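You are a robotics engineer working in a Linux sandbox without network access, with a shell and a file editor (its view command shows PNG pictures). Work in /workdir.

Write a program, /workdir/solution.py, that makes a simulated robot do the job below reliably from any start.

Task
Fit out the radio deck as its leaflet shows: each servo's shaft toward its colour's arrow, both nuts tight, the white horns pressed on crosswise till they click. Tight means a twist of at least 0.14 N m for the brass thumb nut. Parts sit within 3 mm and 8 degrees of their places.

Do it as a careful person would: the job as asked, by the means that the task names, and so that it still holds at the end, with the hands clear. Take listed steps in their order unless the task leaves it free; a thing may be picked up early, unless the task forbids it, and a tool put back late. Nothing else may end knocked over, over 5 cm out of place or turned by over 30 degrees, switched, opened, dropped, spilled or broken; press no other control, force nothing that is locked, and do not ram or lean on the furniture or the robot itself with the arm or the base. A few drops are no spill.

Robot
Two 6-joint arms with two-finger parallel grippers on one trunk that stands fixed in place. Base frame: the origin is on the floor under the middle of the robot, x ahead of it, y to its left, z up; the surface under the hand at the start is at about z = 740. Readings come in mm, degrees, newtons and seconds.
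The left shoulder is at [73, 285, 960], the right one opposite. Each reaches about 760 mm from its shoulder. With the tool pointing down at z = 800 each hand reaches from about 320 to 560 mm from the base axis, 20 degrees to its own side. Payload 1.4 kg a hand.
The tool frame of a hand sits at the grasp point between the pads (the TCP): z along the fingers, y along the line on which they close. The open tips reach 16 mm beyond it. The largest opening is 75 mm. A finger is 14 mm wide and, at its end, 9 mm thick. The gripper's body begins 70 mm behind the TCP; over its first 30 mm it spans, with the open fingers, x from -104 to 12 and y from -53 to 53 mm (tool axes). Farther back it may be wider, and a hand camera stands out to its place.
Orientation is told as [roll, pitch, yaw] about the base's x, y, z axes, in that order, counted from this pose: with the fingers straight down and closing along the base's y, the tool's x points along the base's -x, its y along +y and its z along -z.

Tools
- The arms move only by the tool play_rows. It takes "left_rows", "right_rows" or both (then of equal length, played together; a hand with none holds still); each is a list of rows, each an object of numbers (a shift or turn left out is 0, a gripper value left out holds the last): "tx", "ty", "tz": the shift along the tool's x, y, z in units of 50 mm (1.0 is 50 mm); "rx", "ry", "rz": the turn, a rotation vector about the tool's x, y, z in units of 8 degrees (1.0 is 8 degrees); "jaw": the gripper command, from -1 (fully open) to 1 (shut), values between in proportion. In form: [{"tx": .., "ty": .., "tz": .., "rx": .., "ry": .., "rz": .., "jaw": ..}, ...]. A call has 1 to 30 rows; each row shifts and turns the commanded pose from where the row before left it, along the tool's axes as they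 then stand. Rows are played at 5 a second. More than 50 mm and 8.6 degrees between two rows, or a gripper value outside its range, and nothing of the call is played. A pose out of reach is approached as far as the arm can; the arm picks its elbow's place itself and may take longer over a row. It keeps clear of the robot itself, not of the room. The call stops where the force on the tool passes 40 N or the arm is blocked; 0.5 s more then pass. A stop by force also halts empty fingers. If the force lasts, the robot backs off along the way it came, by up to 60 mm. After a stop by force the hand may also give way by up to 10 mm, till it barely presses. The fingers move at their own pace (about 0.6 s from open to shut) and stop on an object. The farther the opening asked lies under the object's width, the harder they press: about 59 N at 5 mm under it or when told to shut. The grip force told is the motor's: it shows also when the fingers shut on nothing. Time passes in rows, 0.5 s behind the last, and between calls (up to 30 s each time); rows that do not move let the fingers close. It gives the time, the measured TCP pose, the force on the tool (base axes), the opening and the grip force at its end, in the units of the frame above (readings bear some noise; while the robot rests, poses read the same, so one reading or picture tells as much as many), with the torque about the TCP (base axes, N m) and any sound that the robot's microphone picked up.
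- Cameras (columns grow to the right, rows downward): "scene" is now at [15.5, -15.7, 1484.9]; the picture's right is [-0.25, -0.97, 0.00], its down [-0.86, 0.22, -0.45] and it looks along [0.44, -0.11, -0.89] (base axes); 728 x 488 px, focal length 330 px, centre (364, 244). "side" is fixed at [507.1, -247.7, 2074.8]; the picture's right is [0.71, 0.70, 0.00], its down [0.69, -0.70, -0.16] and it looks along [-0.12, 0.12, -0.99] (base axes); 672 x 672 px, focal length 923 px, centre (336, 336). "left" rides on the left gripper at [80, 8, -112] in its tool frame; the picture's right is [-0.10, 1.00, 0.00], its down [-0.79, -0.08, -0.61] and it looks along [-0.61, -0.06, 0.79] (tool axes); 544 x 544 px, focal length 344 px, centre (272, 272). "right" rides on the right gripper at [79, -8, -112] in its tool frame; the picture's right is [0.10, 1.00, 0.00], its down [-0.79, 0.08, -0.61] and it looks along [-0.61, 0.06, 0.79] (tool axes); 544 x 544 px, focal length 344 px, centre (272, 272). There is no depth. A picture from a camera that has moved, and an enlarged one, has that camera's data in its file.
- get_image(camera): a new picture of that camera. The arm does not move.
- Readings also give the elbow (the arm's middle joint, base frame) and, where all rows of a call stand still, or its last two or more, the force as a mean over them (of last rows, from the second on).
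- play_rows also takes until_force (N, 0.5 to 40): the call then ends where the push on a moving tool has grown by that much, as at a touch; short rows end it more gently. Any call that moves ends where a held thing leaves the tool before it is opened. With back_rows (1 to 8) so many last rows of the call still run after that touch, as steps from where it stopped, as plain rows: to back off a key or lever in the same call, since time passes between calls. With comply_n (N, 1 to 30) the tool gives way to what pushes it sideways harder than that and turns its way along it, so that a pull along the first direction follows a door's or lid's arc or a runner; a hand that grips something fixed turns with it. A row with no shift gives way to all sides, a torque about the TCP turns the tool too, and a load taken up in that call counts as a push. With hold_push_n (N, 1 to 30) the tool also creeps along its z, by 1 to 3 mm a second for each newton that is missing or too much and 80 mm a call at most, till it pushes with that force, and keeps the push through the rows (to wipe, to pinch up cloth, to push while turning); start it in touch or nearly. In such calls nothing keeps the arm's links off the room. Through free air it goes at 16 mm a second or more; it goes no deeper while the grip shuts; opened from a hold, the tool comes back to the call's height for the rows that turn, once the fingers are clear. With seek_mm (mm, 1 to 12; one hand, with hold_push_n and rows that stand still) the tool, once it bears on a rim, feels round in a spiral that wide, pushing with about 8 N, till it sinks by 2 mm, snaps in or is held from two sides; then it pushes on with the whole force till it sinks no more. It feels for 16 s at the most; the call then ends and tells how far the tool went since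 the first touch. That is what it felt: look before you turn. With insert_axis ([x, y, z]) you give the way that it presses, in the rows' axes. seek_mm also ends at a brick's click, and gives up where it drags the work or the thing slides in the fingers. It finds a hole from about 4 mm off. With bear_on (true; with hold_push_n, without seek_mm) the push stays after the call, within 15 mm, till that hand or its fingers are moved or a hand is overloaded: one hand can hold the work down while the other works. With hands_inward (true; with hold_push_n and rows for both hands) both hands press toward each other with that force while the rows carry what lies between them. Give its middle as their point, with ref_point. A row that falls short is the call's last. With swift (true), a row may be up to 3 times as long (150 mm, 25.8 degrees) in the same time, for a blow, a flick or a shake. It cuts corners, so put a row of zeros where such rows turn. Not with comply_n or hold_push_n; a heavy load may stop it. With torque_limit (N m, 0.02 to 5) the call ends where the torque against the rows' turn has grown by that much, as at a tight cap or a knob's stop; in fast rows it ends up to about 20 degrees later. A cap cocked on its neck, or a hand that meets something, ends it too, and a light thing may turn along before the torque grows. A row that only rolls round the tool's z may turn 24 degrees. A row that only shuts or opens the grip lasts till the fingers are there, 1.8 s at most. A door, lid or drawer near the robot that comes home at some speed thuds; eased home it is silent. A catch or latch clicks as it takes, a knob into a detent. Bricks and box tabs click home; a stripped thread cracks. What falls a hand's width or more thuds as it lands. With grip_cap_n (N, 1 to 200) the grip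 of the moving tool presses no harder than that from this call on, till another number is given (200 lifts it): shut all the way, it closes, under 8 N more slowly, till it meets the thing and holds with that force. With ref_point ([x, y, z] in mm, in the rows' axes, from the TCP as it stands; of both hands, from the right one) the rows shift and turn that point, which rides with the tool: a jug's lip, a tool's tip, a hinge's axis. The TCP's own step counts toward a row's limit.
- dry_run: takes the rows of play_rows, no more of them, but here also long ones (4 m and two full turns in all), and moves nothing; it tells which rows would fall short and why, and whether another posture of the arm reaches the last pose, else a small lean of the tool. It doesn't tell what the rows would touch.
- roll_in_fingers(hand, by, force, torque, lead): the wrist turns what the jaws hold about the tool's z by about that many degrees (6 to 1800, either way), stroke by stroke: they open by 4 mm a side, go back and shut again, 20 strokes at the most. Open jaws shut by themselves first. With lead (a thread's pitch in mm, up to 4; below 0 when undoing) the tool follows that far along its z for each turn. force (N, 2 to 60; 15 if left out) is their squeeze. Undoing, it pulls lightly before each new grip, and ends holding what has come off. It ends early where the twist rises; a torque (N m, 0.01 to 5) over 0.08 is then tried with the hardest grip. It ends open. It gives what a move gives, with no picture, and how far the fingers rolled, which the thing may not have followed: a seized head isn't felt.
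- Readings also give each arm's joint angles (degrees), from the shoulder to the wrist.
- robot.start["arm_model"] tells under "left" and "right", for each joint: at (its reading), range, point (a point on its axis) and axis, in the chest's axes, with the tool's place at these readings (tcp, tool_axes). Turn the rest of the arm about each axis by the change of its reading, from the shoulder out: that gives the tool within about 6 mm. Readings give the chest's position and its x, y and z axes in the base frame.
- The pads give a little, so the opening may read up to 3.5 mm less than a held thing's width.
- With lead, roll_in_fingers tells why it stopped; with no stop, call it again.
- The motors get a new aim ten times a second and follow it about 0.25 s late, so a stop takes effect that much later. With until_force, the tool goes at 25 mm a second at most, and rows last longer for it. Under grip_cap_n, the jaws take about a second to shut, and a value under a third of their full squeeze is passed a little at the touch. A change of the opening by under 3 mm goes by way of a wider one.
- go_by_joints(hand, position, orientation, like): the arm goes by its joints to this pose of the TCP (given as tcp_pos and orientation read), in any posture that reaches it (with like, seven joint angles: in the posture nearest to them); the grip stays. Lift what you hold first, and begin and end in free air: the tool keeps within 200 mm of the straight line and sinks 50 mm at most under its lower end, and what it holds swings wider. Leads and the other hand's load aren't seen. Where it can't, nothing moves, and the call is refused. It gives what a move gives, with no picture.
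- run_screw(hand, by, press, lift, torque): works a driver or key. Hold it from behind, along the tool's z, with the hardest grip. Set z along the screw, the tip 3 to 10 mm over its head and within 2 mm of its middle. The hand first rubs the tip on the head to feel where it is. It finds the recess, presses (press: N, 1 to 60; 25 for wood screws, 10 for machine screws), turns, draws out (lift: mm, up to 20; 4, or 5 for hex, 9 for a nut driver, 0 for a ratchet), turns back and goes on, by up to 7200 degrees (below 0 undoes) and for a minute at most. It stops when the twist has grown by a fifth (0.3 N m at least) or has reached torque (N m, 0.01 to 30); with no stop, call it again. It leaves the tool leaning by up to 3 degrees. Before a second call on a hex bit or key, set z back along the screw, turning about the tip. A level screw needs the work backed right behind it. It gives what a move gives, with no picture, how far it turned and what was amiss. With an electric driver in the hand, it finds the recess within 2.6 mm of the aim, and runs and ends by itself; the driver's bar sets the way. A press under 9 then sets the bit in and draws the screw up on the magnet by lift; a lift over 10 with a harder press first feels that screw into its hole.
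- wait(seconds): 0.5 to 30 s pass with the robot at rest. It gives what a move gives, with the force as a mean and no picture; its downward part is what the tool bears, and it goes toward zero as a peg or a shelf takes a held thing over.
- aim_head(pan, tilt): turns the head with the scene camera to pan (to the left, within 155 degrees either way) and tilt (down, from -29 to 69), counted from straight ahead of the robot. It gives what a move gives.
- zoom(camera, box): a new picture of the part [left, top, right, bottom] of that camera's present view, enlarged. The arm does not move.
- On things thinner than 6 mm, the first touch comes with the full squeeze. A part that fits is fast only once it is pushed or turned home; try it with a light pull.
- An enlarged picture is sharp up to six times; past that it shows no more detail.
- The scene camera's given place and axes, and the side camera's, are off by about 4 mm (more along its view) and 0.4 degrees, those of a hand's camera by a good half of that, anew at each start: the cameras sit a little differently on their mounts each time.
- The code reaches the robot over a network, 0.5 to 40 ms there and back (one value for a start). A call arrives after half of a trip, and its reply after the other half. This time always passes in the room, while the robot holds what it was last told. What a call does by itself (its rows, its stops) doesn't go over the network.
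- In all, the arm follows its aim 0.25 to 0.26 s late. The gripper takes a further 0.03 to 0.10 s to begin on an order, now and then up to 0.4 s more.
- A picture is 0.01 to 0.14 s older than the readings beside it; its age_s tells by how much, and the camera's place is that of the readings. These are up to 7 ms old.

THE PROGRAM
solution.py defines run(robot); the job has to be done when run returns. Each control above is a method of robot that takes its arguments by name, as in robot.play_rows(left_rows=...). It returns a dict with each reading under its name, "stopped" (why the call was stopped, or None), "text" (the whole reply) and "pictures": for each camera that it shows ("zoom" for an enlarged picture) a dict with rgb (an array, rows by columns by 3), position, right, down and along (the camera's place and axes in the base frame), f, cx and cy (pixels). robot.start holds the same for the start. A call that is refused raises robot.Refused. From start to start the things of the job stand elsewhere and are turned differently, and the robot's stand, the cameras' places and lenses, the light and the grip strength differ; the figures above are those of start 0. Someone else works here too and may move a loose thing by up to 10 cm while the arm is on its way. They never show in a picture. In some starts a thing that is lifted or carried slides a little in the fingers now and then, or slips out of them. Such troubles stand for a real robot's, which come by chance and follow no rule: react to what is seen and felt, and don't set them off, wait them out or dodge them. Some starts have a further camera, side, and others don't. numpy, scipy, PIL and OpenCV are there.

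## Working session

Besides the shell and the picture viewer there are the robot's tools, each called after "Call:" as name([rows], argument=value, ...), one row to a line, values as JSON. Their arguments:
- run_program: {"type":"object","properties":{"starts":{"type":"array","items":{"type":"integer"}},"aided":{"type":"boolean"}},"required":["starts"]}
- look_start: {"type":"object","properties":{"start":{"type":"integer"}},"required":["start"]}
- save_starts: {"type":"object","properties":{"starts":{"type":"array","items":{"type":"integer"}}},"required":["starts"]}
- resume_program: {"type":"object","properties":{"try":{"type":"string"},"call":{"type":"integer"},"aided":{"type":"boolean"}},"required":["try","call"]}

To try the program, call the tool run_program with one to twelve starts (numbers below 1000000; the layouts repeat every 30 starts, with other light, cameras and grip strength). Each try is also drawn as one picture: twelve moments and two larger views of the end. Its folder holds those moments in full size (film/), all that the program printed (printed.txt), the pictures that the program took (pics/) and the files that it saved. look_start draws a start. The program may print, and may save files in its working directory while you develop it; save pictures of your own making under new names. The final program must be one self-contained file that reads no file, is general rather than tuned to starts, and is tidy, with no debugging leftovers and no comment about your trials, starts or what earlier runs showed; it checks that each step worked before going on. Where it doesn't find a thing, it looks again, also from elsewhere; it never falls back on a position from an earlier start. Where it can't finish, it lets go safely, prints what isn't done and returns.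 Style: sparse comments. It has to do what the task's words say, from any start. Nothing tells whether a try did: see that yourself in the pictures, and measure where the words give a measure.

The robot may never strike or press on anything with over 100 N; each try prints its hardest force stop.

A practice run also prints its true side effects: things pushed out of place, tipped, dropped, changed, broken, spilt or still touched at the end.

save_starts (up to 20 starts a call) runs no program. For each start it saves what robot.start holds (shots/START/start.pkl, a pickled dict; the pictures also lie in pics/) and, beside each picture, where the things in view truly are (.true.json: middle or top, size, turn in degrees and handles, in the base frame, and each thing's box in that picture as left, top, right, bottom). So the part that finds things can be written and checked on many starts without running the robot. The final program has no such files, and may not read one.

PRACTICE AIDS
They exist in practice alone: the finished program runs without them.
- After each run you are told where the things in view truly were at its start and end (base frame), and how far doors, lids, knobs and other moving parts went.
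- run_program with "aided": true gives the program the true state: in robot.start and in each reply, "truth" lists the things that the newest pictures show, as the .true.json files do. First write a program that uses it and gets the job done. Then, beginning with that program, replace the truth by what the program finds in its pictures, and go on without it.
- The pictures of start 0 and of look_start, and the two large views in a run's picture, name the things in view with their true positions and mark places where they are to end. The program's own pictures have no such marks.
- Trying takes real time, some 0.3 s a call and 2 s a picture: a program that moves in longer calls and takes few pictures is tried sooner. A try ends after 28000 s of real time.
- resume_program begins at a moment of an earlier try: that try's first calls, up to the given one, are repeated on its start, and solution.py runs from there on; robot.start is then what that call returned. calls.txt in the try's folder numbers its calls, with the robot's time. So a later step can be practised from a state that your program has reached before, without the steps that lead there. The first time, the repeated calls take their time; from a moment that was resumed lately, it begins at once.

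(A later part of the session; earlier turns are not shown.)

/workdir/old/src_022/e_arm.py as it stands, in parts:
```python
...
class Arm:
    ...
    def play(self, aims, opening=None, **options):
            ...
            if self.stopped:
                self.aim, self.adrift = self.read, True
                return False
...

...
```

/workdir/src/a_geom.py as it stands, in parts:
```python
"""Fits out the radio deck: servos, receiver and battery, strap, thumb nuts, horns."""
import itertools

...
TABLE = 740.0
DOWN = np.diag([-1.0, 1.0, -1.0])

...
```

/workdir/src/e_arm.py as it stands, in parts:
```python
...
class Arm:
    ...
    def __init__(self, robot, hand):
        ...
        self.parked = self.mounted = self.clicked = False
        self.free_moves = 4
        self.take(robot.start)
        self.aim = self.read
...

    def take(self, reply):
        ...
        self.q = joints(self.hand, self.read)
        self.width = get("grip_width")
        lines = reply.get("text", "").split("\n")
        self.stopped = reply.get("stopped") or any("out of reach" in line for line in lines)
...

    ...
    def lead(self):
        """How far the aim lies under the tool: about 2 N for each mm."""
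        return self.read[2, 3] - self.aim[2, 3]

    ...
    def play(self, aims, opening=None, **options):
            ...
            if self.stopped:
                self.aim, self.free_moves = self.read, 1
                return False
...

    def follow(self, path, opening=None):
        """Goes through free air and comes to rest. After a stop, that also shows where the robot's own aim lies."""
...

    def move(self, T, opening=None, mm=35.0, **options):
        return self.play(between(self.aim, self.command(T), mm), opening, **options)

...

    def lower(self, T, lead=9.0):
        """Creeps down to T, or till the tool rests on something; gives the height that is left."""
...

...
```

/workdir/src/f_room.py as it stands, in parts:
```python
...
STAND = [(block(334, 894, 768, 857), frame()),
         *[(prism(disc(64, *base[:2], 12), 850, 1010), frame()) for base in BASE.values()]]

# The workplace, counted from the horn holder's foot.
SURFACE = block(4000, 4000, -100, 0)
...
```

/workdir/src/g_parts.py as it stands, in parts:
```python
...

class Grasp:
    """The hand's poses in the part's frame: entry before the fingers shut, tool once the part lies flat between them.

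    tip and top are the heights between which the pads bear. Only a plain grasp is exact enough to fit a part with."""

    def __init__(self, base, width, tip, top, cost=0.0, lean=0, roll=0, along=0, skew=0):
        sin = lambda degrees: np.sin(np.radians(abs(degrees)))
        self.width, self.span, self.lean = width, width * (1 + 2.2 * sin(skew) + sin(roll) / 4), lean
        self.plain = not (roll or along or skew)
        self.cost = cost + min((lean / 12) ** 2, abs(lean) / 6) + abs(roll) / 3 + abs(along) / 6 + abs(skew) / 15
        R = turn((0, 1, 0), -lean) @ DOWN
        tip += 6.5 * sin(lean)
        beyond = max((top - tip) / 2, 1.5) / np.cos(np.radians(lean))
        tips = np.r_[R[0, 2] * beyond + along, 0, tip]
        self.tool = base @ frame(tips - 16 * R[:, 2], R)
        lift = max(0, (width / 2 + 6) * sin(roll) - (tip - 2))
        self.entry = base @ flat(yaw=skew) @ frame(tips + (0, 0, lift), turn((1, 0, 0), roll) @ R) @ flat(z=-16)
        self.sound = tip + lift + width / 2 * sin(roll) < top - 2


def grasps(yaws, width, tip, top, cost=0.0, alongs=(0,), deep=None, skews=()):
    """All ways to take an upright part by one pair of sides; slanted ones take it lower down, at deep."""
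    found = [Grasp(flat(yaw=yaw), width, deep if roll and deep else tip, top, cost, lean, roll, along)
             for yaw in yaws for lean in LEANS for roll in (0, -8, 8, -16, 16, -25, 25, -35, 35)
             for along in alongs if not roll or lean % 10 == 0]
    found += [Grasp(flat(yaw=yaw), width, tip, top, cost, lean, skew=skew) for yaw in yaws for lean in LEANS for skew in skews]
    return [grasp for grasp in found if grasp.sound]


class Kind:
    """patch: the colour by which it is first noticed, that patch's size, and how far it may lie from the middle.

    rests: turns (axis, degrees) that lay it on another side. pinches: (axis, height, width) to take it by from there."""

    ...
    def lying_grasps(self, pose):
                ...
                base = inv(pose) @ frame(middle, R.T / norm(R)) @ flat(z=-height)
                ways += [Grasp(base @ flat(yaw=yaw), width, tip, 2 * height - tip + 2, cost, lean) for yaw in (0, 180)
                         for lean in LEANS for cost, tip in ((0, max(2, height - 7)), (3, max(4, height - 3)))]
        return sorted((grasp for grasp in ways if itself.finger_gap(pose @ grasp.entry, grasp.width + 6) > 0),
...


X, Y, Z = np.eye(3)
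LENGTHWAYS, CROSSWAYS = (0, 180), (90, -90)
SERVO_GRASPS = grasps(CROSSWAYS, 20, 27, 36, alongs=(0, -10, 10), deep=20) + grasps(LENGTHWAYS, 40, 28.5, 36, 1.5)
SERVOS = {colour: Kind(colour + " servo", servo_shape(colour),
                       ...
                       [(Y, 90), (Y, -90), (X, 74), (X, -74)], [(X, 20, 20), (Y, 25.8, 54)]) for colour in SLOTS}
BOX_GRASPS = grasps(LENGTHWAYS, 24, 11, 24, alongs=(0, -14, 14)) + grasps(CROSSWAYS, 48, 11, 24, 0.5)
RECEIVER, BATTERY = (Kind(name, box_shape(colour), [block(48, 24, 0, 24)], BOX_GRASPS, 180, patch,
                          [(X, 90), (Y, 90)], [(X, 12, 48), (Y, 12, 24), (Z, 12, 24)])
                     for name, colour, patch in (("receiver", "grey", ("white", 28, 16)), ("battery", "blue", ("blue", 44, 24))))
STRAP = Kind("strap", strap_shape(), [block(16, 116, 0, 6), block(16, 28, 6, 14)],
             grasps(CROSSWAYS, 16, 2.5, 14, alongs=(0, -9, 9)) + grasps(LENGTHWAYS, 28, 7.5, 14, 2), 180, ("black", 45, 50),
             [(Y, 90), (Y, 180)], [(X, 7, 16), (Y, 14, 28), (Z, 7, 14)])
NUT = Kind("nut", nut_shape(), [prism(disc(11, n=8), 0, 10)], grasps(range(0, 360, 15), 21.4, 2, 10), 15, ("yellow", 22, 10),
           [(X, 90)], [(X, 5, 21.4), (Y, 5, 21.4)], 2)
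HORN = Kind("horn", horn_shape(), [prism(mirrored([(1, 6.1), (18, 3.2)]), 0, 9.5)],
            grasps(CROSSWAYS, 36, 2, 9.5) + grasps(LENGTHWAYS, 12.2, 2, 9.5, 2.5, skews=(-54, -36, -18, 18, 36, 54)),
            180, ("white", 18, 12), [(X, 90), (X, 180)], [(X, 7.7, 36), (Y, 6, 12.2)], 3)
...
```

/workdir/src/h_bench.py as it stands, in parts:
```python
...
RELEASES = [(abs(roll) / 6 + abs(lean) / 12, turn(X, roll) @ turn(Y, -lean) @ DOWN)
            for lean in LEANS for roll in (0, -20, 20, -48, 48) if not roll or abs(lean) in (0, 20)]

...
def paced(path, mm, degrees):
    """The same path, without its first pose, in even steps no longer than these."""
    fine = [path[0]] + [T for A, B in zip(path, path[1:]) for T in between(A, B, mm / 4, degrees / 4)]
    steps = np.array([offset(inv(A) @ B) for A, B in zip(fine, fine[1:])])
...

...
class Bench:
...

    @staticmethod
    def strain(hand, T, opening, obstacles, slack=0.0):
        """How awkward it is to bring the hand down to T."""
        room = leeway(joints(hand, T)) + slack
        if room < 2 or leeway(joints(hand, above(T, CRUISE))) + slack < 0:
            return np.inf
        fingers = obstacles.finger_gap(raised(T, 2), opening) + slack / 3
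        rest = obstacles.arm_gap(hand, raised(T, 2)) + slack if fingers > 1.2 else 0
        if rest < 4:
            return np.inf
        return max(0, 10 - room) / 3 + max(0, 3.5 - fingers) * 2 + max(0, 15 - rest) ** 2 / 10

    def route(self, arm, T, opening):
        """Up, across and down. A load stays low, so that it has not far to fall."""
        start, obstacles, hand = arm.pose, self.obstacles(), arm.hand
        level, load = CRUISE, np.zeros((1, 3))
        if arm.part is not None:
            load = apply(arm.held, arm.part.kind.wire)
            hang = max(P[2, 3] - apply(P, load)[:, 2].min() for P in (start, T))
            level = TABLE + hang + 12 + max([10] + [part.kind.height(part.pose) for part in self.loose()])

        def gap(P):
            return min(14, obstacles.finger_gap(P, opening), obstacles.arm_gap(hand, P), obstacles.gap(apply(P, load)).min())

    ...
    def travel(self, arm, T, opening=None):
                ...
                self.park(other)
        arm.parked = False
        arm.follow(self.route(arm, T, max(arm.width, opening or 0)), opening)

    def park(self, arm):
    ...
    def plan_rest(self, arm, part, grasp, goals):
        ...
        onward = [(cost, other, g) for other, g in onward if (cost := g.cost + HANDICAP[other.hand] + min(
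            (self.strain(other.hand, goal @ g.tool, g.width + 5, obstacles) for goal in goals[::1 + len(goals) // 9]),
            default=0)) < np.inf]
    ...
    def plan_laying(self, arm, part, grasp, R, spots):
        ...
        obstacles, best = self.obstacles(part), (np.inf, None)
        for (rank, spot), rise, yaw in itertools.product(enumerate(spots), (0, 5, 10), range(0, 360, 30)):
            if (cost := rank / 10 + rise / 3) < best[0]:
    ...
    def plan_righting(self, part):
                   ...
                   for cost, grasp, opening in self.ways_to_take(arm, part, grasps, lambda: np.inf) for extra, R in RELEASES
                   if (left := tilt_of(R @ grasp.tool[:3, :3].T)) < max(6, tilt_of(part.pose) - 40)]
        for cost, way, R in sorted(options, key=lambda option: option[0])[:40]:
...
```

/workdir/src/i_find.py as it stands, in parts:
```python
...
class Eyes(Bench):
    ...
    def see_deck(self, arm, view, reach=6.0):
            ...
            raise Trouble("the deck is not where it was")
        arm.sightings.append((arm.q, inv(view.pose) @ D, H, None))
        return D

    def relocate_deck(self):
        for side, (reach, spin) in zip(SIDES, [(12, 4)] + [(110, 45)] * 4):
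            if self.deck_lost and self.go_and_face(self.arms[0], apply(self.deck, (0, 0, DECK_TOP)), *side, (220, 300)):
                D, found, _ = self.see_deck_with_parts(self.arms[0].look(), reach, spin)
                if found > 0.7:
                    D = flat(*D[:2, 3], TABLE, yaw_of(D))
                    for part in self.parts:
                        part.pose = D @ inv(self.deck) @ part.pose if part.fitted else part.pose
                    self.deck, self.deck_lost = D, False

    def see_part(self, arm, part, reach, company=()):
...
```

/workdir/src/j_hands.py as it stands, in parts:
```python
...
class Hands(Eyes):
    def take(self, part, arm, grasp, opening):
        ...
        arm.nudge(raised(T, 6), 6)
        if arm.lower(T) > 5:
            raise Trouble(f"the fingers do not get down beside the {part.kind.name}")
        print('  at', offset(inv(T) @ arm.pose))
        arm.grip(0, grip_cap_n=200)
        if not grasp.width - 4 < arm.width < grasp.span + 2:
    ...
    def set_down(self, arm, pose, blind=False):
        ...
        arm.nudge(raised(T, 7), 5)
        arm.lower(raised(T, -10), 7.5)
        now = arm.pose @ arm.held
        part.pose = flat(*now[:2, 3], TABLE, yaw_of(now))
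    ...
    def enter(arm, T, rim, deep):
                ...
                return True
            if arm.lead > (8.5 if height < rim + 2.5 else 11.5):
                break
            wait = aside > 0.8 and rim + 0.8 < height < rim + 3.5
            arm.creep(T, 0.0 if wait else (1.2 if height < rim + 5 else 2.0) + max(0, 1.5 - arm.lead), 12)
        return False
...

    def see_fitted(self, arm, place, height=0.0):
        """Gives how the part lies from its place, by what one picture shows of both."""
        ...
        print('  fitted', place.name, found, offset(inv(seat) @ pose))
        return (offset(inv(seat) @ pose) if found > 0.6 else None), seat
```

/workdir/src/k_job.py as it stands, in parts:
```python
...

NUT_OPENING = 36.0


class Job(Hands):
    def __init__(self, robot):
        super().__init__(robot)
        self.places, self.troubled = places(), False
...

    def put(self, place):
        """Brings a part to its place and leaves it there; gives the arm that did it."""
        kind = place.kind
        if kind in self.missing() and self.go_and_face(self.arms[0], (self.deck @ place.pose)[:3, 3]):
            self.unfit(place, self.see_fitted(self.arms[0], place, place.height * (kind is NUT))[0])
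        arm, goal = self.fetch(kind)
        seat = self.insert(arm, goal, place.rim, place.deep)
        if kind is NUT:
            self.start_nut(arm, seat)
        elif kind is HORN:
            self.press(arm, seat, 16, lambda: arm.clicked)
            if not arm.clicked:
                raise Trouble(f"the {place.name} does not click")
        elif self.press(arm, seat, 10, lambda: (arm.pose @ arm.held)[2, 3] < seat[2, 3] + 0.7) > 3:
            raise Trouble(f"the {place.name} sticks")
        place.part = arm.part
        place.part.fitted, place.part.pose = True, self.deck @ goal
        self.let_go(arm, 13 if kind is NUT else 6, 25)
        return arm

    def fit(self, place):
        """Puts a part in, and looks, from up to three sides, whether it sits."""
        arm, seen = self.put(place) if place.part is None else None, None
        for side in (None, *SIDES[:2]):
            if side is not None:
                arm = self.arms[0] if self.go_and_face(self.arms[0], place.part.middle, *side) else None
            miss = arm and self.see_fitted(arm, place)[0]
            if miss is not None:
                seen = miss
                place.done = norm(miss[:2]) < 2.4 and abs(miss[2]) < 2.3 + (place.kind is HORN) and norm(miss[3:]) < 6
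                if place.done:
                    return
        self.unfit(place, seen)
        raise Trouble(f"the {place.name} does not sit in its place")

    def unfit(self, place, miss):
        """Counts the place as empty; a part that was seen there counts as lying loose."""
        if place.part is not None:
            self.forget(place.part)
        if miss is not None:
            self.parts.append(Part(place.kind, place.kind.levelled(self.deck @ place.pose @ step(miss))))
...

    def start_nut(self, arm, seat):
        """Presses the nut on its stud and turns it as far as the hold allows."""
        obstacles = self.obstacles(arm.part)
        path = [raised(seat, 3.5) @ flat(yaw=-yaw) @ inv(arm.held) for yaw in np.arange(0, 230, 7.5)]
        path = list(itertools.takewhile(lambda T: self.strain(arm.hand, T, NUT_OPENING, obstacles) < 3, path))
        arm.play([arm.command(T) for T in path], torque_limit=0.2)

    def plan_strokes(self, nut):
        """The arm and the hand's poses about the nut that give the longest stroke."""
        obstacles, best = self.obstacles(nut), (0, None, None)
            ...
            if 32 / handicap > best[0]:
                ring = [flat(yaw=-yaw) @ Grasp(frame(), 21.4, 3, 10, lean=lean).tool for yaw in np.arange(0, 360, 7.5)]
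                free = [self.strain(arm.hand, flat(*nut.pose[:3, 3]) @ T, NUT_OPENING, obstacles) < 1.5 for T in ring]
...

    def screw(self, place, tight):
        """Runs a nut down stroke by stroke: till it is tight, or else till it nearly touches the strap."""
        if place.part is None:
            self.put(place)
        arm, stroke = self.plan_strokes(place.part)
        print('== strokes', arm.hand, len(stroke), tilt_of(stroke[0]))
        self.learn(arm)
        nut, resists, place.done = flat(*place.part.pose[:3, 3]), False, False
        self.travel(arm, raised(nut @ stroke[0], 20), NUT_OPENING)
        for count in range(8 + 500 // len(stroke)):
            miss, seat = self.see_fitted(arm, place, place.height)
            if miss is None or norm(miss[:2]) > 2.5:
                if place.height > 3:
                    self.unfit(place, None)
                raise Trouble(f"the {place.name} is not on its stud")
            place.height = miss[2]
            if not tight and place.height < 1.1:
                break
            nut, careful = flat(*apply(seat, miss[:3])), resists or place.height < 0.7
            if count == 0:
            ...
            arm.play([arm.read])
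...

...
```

```bash
cd /workdir
cp -r src old/src_026 && python - <<'E'
import sys; sys.path.insert(0,'dev')
from ed import *
sub('e_arm.py',
("        self.free_moves = 4\n","        self.adrift = True\n"),
('''        self.width = get("grip_width")
''','''        self.angles, self.width = get("joint angles"), get("grip_width")
        self.push, self.twist = get("ft_force")[2], get("wrist_torque")[2]
'''),
("about 2 N for each mm.","up to 5 mm in free air, then some 0.5 N for each mm."),
("self.aim, self.free_moves = self.read, 1","self.aim, self.adrift = self.read, True"))
cut('e_arm.py','    def follow(','    def move(','''    def sync(self):
        """After a stop the robot's own aim is not known exactly; this sets it anew."""
        if self.adrift:
            turned = Rotation.from_matrix(self.aim[:3, :3] @ DOWN).as_euler("xyz", degrees=True)
            with contextlib.suppress(self.robot.Refused):
                self.take(self.robot.go_by_joints(hand=self.hand, position=self.aim[:3, 3].tolist(),
                                                  orientation=turned.tolist(), like=list(self.angles)))
                self.adrift = False

    def follow(self, path, opening=None):
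        """Goes through free air and comes to rest."""
        if not self.play([self.command(T) for T in path], opening):
            raise Trouble(f"the {self.hand} arm was stopped on its way")
        for _ in range(4):
            before = self.read
            self.play([self.aim])
            if norm(offset(inv(before) @ self.read)) < 1:
                break
        self.sync()

''')
sub('e_arm.py',("def lower(self, T, lead=9.0):","def lower(self, T, lead=10.0):"))
sub('a_geom.py',("import itertools","import contextlib\nimport itertools"))
sub('f_room.py',('''for base in BASE.values()]]
''','''for base in BASE.values()]]
BODY = Obstacles(STAND, [])
'''))

cut('g_parts.py','class Grasp:','class Kind:','''class Grasp:
    """The hand's poses in the part's frame: entry before the fingers shut, tool once the part lies flat between them.

    The fingers reach down to tip and bear at the height pinch. Only a plain grasp is exact enough to fit a part with."""

    def __init__(self, base, width, tip, pinch, cost=0.0, lean=0, roll=0, along=0, skew=0):
        sin = lambda degrees: np.sin(np.radians(abs(degrees)))
        self.width, self.span, self.lean = width, width * (1 + 2.2 * sin(skew) + sin(roll) / 4), lean
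        self.plain, self.grazing = not (roll or along or skew), tip < 1
        self.cost = cost + min((lean / 12) ** 2, abs(lean) / 6) + abs(roll) / 3 + abs(along) / 6 + abs(skew) / 15
        R = turn(Y, -lean) @ DOWN
        tips = np.outer(np.arange(-15, 15, 0.25), X) + (0, 0, tip + 6.5 * sin(lean))
        x, _, z = ((pinch * Z - tips) @ R).T
        on_pad = np.minimum.reduce([-z, 5.5 - x, 0.72 * (x + 6.5 - z), 4 + 0 * z])
        tips = tips[np.argmax(on_pad - 0.05 * abs(x))] + along * X
        self.tool = base @ frame(tips - 16 * R[:, 2], R)
        lift = max(0, (width / 2 + 6) * sin(roll) - (tip - 2)) * (roll != 0)
        self.entry = base @ flat(yaw=skew) @ frame(tips + lift * Z, turn(X, roll) @ R) @ flat(z=-16)
        self.sound = tip + lift + width / 2 * sin(roll) < pinch


def grasps(yaws, width, tip, pinch, cost=0.0, alongs=(0,), deep=None, skews=()):
    """All ways to take an upright part by one pair of sides; slanted ones take it lower down, at deep."""
    found = [Grasp(flat(yaw=yaw), width, deep if roll and deep else tip, pinch, cost, lean, roll, along)
             for yaw in yaws for lean in LEANS for roll in (0, -8, 8, -16, 16, -25, 25, -35, 35)
             for along in alongs if not roll or lean % 10 == 0]
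    found += [Grasp(flat(yaw=yaw), width, tip, pinch, cost, lean, skew=skew)
              for yaw in yaws for lean in LEANS for skew in skews]
    return [grasp for grasp in found if grasp.sound]


''')
sub('g_parts.py',("X, Y, Z = np.eye(3)\n",""),
('''                ways += [Grasp(base @ flat(yaw=yaw), width, tip, 2 * height - tip + 2, cost, lean) for yaw in (0, 180)
                         for lean in LEANS for cost, tip in ((0, max(2, height - 7)), (3, max(4, height - 3)))]''',
'''                ways += [Grasp(base @ flat(yaw=yaw), width, max(0, height - depth), height, cost, lean)
                         for yaw in (0, 180) for lean in LEANS for cost, depth in ((0, 7), (3, 3))[:1 + (height > 7)]]'''),
("grasps(CROSSWAYS, 20, 27, 36, alongs=(0, -10, 10), deep=20) + grasps(LENGTHWAYS, 40, 28.5, 36, 1.5)","grasps(CROSSWAYS, 20, 27, 33, alongs=(0, -10, 10), deep=20) + grasps(LENGTHWAYS, 40, 28.5, 33, 1.5)"),
("grasps(LENGTHWAYS, 24, 11, 24, alongs=(0, -14, 14)) + grasps(CROSSWAYS, 48, 11, 24, 0.5)","grasps(LENGTHWAYS, 24, 11, 20, alongs=(0, -14, 14)) + grasps(CROSSWAYS, 48, 11, 20, 0.5)"),
("grasps(CROSSWAYS, 16, 2.5, 14, alongs=(0, -9, 9)) + grasps(LENGTHWAYS, 28, 7.5, 14, 2)","grasps(CROSSWAYS, 16, 2.5, 10, alongs=(0, -9, 9)) + grasps(LENGTHWAYS, 28, 7.5, 12, 2)"),
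("grasps(range(0, 360, 15), 21.4, 2, 10)","grasps(range(0, 360, 15), 21.4, 2, 7)"),
("grasps(CROSSWAYS, 36, 2, 9.5) + grasps(LENGTHWAYS, 12.2, 2, 9.5, 2.5,","grasps(CROSSWAYS, 36, 2, 7.7) + grasps(LENGTHWAYS, 12.2, 2, 7, 2.5,"),
("[(X, 90), (Y, 90)], [(X, 12, 48)","[(X, 90), (Y, 90), (X, 180)], [(X, 12, 48)"))
sub('a_geom.py',("DOWN = np.diag","X, Y, Z = np.eye(3)\nDOWN = np.diag"))

cut('h_bench.py','    @staticmethod\n    def strain(','    def route(','''    @staticmethod
    def gaps(arm, T, opening, obstacles):
        """The room around the fingers and around the rest; the robot shuns its own body by the motors' readings."""
        checks = [(obstacles, T)] + ([(BODY, arm.command(T))] if T[0, 3] < 310 else [])
        fingers = min(things.finger_gap(P, opening) for things, P in checks)
        return fingers, min(things.arm_gap(arm.hand, P) for things, P in checks) if fingers > -3 else fingers

    def strain(self, arm, T, opening, obstacles, slack=0.0):
        """How awkward it is to bring the hand down to T."""
        room = leeway(joints(arm.hand, T)) + slack
        if room < 2 or leeway(joints(arm.hand, above(T, CRUISE))) + slack < 0:
            return np.inf
        fingers, rest = np.add(self.gaps(arm, raised(T, 2), opening, obstacles), (slack / 3, slack))
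        if fingers < 1.2 or rest < 4:
            return np.inf
        return max(0, 10 - room) / 3 + max(0, 3.5 - fingers) * 2 + max(0, 15 - rest) ** 2 / 10

''')
sub('h_bench.py',("min(14, obstacles.finger_gap(P, opening), obstacles.arm_gap(hand, P), obstacles","min(14, *self.gaps(arm, P, opening, obstacles), obstacles"),
("self.strain(arm.hand,","self.strain(arm,"),("self.strain(other.hand,","self.strain(other,"),
("        arm.parked = False\n","        arm.parked = False\n        arm.sync()\n"),
("for lean in LEANS for roll in (0, -20, 20, -48, 48)","for lean in range(-45, 60, 5) for roll in (0, -20, 20, -48, 48)"),
("(0, 5, 10), range(0, 360, 30)","(0, 4, 8, 14), range(0, 360, 30)"),
("< max(6, tilt_of(part.pose) - 40)]","< (108 if tilt_of(part.pose) > 135 else 28)]"))
sub('i_find.py',("self.strain(arm.hand,","self.strain(arm,"),
('''        arm.sightings.append((arm.q, inv(view.pose) @ D, H, None))
        return D

''','''        arm.sightings.append((arm.q, inv(view.pose) @ D, H, None))
        if reach < 5 and found > 0.7 and abs(yaw_of(inv(self.deck) @ D)) > 1.8:
            self.move_deck(D)
        return D

    def move_deck(self, D):
        D = flat(*D[:2, 3], TABLE, yaw_of(D))
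        for part in self.parts:
            part.pose = D @ inv(self.deck) @ part.pose if part.fitted else part.pose
        self.deck, self.deck_lost = D, False

'''),
('''                    D = flat(*D[:2, 3], TABLE, yaw_of(D))
                    for part in self.parts:
                        part.pose = D @ inv(self.deck) @ part.pose if part.fitted else part.pose
                    self.deck, self.deck_lost = D, False
''','''                    self.move_deck(D)
'''))
sub('j_hands.py',("self.strain(arm.hand,","self.strain(arm,"),
("        if arm.lower(T) > 5:","        if arm.lower(raised(T, -4 * grasp.grazing)) > 5 + 4 * grasp.grazing:"),
("arm.grip(0, grip_cap_n=200)","arm.grip(0, grip_cap_n=20 if grasp.grazing else 200)"),
("        arm.lower(raised(T, -10), 7.5)\n","        arm.lower(raised(T, -10 if tilt_of(pose) < 7 else -1.5), 8.5)\n"),
("(8.5 if height < rim + 2.5 else 11.5)","(9 if height < rim + 2.5 else 12)"),("1.5 - arm.lead), 12)","1.5 - arm.lead), 13)"),
("if found > 0.6 else None","if found > (0.45 if place.kind is NUT else 0.6) else None"))
cut('j_hands.py','    @staticmethod\n    def press(','    def see_fitted(','''    @staticmethod
    def press(arm, seat, most, till=lambda height: height < 0.7):
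        """Pushes the held part on down the way it has entered, with a lead of so many mm at most; gives its height."""
        height = lambda: (arm.pose @ arm.held)[2, 3] - seat[2, 3]
        if not till(height()):
            arm.play(between(arm.aim, raised(arm.read, -height() - 1), 3))
        while arm.lead < most and arm.push < 20 and height() > -3 and not till(height()) and arm.play([raised(arm.aim, -2.5)]):
            print('    press', offset(inv(seat) @ arm.pose @ arm.held), arm.lead, arm.push)
        return height()

    def snap(self, arm, seat):
        """Presses a horn till it clicks. That may come only as the push eases, with the servo then lifted a little."""
        self.press(arm, seat, 35, lambda height: arm.clicked)
        if not arm.clicked:
            arm.relax()
            arm.play(between(arm.aim, raised(arm.read, 12), 3))
        if not arm.clicked:
            raise Trouble("the horn does not click")
        self.press(arm, seat, 6, lambda height: height < 2)

''')
cut('k_job.py','    def put(','    def unfit(','''    def put(self, place):
        """Brings a part to its place and leaves it there; gives the arm that did it."""
        kind = place.kind
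        if kind in self.missing() and self.go_and_face(self.arms[0], (self.deck @ place.pose)[:3, 3]):
            miss = self.see_fitted(self.arms[0], place, place.height * (kind is NUT))[0]
            self.unfit(place, miss)
            if kind is NUT and miss is not None and norm(miss[:2]) < 2.5:
                return self.count_in(place, self.parts[-1], place.pose)
        arm, goal = self.fetch(kind)
        seat = self.insert(arm, goal, place.rim, place.deep)
        if kind is NUT:
            self.start_nut(arm, seat)
        elif kind is HORN:
            self.snap(arm, seat)
        elif self.press(arm, seat, 12) > 3:
            raise Trouble(f"the {place.name} sticks")
        self.count_in(place, arm.part, goal)
        self.let_go(arm, 13 if kind is NUT else 6, 25)
        return arm

    def count_in(self, place, part, goal):
        place.part, part.fitted, part.pose = part, True, self.deck @ goal

    def fit(self, place):
        """Puts a part in, and looks, from up to three sides, whether it sits."""
        arm, seen = self.put(place) if place.part is None else None, None
        for side in (None, *SIDES[:2]):
            if side is not None:
                arm = self.arms[0] if self.go_and_face(self.arms[0], place.part.middle, *side) else None
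            miss = arm and self.see_fitted(arm, place)[0]
            if miss is not None:
                seen = miss
                place.done = norm(miss[:2]) < 2.4 and abs(miss[2]) < 2.3 + (place.kind is HORN) and norm(miss[3:]) < 6.5
                if place.done:
                    return
        if place.kind is HORN:
            return print(f"The {place.name} has clicked, but was not seen to sit well.")
        self.unfit(place, seen)
        raise Trouble(f"the {place.name} does not sit in its place")

''')
cut('k_job.py','    def start_nut(','    def plan_strokes(','''    def start_nut(self, arm, seat):
        """Presses the nut on its stud and turns it as far as the hold allows."""
        obstacles = self.obstacles(arm.part)
        path = [raised(seat, 0.5) @ flat(yaw=-yaw) @ inv(arm.held) for yaw in np.arange(0, 230, 7.5)]
        path = path[:2] + list(itertools.takewhile(lambda T: self.strain(arm, T, NUT_OPENING, obstacles) < 3, path[2:]))
        arm.play(between(arm.aim, arm.command(path[0]), 2))
        arm.play([arm.command(T) for T in paced(path, 20, 0.7 * briskly(path[0]))], torque_limit=0.3)

''')
sub('k_job.py',("self.strain(arm.hand,","self.strain(arm,"),("Grasp(frame(), 21.4, 3, 10, lean=lean)","Grasp(frame(), 21.4, 3, 7, lean=lean)"),
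("NUT_OPENING = 36.0\n",'''NUT_OPENING, PITCH = 34.0, 0.8
TIGHT = 0.3  # N m as read: the leaflet's 0.14, and the wrist's friction with some to spare


def briskly(T):
    """Degrees a row at which the arm still follows a turn about the upright through its fingertips."""
    return np.clip(380 / (norm((T[:3, :3] @ TOOL)[:2]) + 1), 3, 7.6)
'''))
cut('k_job.py','    def screw(','    def recover(','''    def screw(self, place, tight):
        """Runs a nut down stroke by stroke: till it is tight, or else till it nearly touches the strap."""
        if place.part is None:
            self.put(place)
        arm, stroke = self.plan_strokes(place.part)
        print('== strokes', arm.hand, len(stroke), tilt_of(stroke[0]))
        self.learn(arm)
        nut, resists, place.done = flat(*place.part.pose[:3, 3] + place.height * Z), place.done, False
        self.travel(arm, raised(nut @ stroke[0], 20), NUT_OPENING)
        for count in range(10 + 550 // len(stroke)):
            miss, seat = self.see_fitted(arm, place, place.height)
            if miss is not None and norm(miss[:2]) < 2.5:
                place.height = miss[2]
            if not tight and place.height < 1.2:
                break
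            path = [flat(*apply(seat, place.height * Z)) @ T for T in stroke]
            careful = resists or place.height < 0.7
            self.pinch_nut(arm, place, path[0], careful)
            place.done = resists and self.wrench(arm, path) and place.height < 2.5
            if not place.done:
                turns = paced(path[nearest(path, arm.pose):], 20, 2 if careful else briskly(path[0]))
                resists = not arm.play([arm.command(T) for T in turns], torque_limit=0.25 if careful else 0.15)
            print('  stroke', careful, place.done, arm.stopped)
            arm.play([arm.read])
            arm.grip(NUT_OPENING)
            if place.done:
                break
            back = path[nearest(path, arm.pose)::-1]
            place.height -= PITCH * len(back) / 48
            arm.follow([raised(T, 3) for T in back[:1]] + paced([raised(T, 6) for T in back], 20, 1.3 * briskly(path[0])))
        else:
            raise Trouble(f"the {place.name} does not come tight")
        arm.follow(between(arm.pose, raised(arm.pose, 30), 12))

    def pinch_nut(self, arm, place, T, hard):
        arm.nudge(raised(T, 1), 5)
        arm.settle(T, 1.0, 3)
        arm.grip(0, grip_cap_n=200 if hard else 40)
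        if abs(arm.width - 20.5) > 2.5:
            if place.height > 2.5:
                self.unfit(place, None)
            raise Trouble(f"the fingers did not close on the {place.name}")

    @staticmethod
    def wrench(arm, path):
        """Twists the nut a little at a time, and reads at rest whether it holds against that."""
        for T in paced(path[:4], 20, 2):
            arm.play([arm.command(T)])
            print('    wrench', arm.twist, offset(inv(arm.read) @ arm.aim))
            if arm.twist > TIGHT:
                return True
        return False

''')
sub('k_job.py',("\n\nclass Job(",'''

def nearest(path, T):
    return int(np.argmin([norm(offset(inv(P) @ T)[3:]) for P in path]))


class Job('''))
sub('h_bench.py',("    fine = [path[0]] + [T for A, B in zip(path, path[1:])","    fine = [path[0]] + [T for A, B in zip(path, path[1:] or path)"))
sub('dev/dbg.py',("SKIP=(","""MOVES=open('moves.txt','w',buffering=1); _play=Arm.play
def play(self,aims,*a,**k):
    r=_play(self,aims,*a,**k); builtins.print(CALLS[0],self.hand[0],len(aims),self.pose[:3,3],'aim-read',self.aim[:3,3]-self.read[:3,3],offset(inv(self.read)@self.aim)[3:],'Fz',self.push,'Tz',self.twist,'w',self.width,file=MOVES); return r
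Arm.play=play
SKIP=("""))
E
cat > dev/t26.py <<'E'
from t14 import *
import re
for i,v in ((8,None),(29,(480.1,-237,749.5,-57.3,-170.6,0)),(29,(503,-408.6,746.8,85.9,-41.9,-30.3))):
    B=bench(i)
    if v is None: v=[float(x) for x in re.findall(r'-?[\d.]+',[l for l in open('runs/026_start8/log.txt') if 'plan horn inf' in l][0].split('[]')[1])]
    for pl in B.places[:10]:
        ps=sorted([p for p in B.parts if p.kind is pl.kind and not p.fitted],key=lambda p:-norm(p.pose[:2,3]-v[:2]))
        ps[0].pose=B.deck@pl.pose; ps[0].fitted=True; pl.part=ps[0]
    p=B.loose()[0]; p.pose=step(np.array(v)); t=time.time()
    c,way,P=B.plan_relay(p,B.goals(HORN)); print(i,v,'tilt',tilt_of(p.pose),len(p.grasps),c,way and gs(*way[:2]),P is not None and (tilt_of(P),HORN.foot(P),tilt_of(P@way[1].tool)),time.time()-t)
    print('   ',[(gs(a,g),round(c)) for a in B.arms for c,g,o in B.ways_to_take(a,p,p.grasps,lambda:np.inf)])
E
python dev/t26.py
```

```text
8 [441.5, -240.9, 748.7, 95.9, -26.2, -45.5] tilt 95.76892214580121 68 inf None False 0.3245062828063965
    []
29 (480.1, -237, 749.5, -57.3, -170.6, 0) tilt 179.9656911747326 68 46.760810627037245 12/45 (np.float64(99.96747647474353), np.float64(740.0), np.float64(145.0)) 12.208941459655762
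    [('36/0', 11), ('36/5', 4), ('12/5', 14), ('36/10', 4), ('12/10', 4), ('36/15', 5), ('12/15', 5), ('36/20', 6), ('12/20', 6), ('36/25', 7), ('12/25', 7), ('36/30', 8), ('12/30', 8), ('36/35', 9), ('12/35', 9), ('36/40', 10), ('12/40', 10), ('36/45', 11), ('12/45', 11)]
29 (503, -408.6, 746.8, 85.9, -41.9, -30.3) tilt 94.04575738768766 34 inf None False 0.23621797561645508
    []
```

```bash
cd /workdir && ls && ls src dev && wc -l src/*.py
```

```text
dev
mont.py
old
pics
runs
shots
solution.py
src
start0
tmp
dev:
base0.py
bundle.py
dbg.py
dv.py
e1.py
e10.py
e11.py
e12.py
e13.py
e2.py
e3.py
e4.py
e5.py
e6.py
e7.py
e8.py
e9.py
ed.py
go.py
known.py
lg.sh
mk.sh
mkknown.py
nuts.py
plot.py
replay.py
t1.py
t10.py
t11.py
t12.py
t13.py
t14.py
t15.py
t16.py
t17.py
t18.py
t19.py
t2.py
t20.py
t21.py
t22.py
t23.py
t24.py
t25.py
t26.py
t3.py
t4.py
t5.py
t6.py
t7.py
t8.py
t9.py
truth.py
util.py

src:
a_geom.py
b_models.py
c_vision.py
d_kin.py
e_arm.py
f_room.py
g_parts.py
h_bench.py
i_find.py
j_hands.py
k_job.py
  128 src/a_geom.py
   69 src/b_models.py
  176 src/c_vision.py
   48 src/d_kin.py
  202 src/e_arm.py
   66 src/f_room.py
  141 src/g_parts.py
  231 src/h_bench.py
  338 src/i_find.py
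  127 src/j_hands.py
  259 src/k_job.py
 1785 total
```

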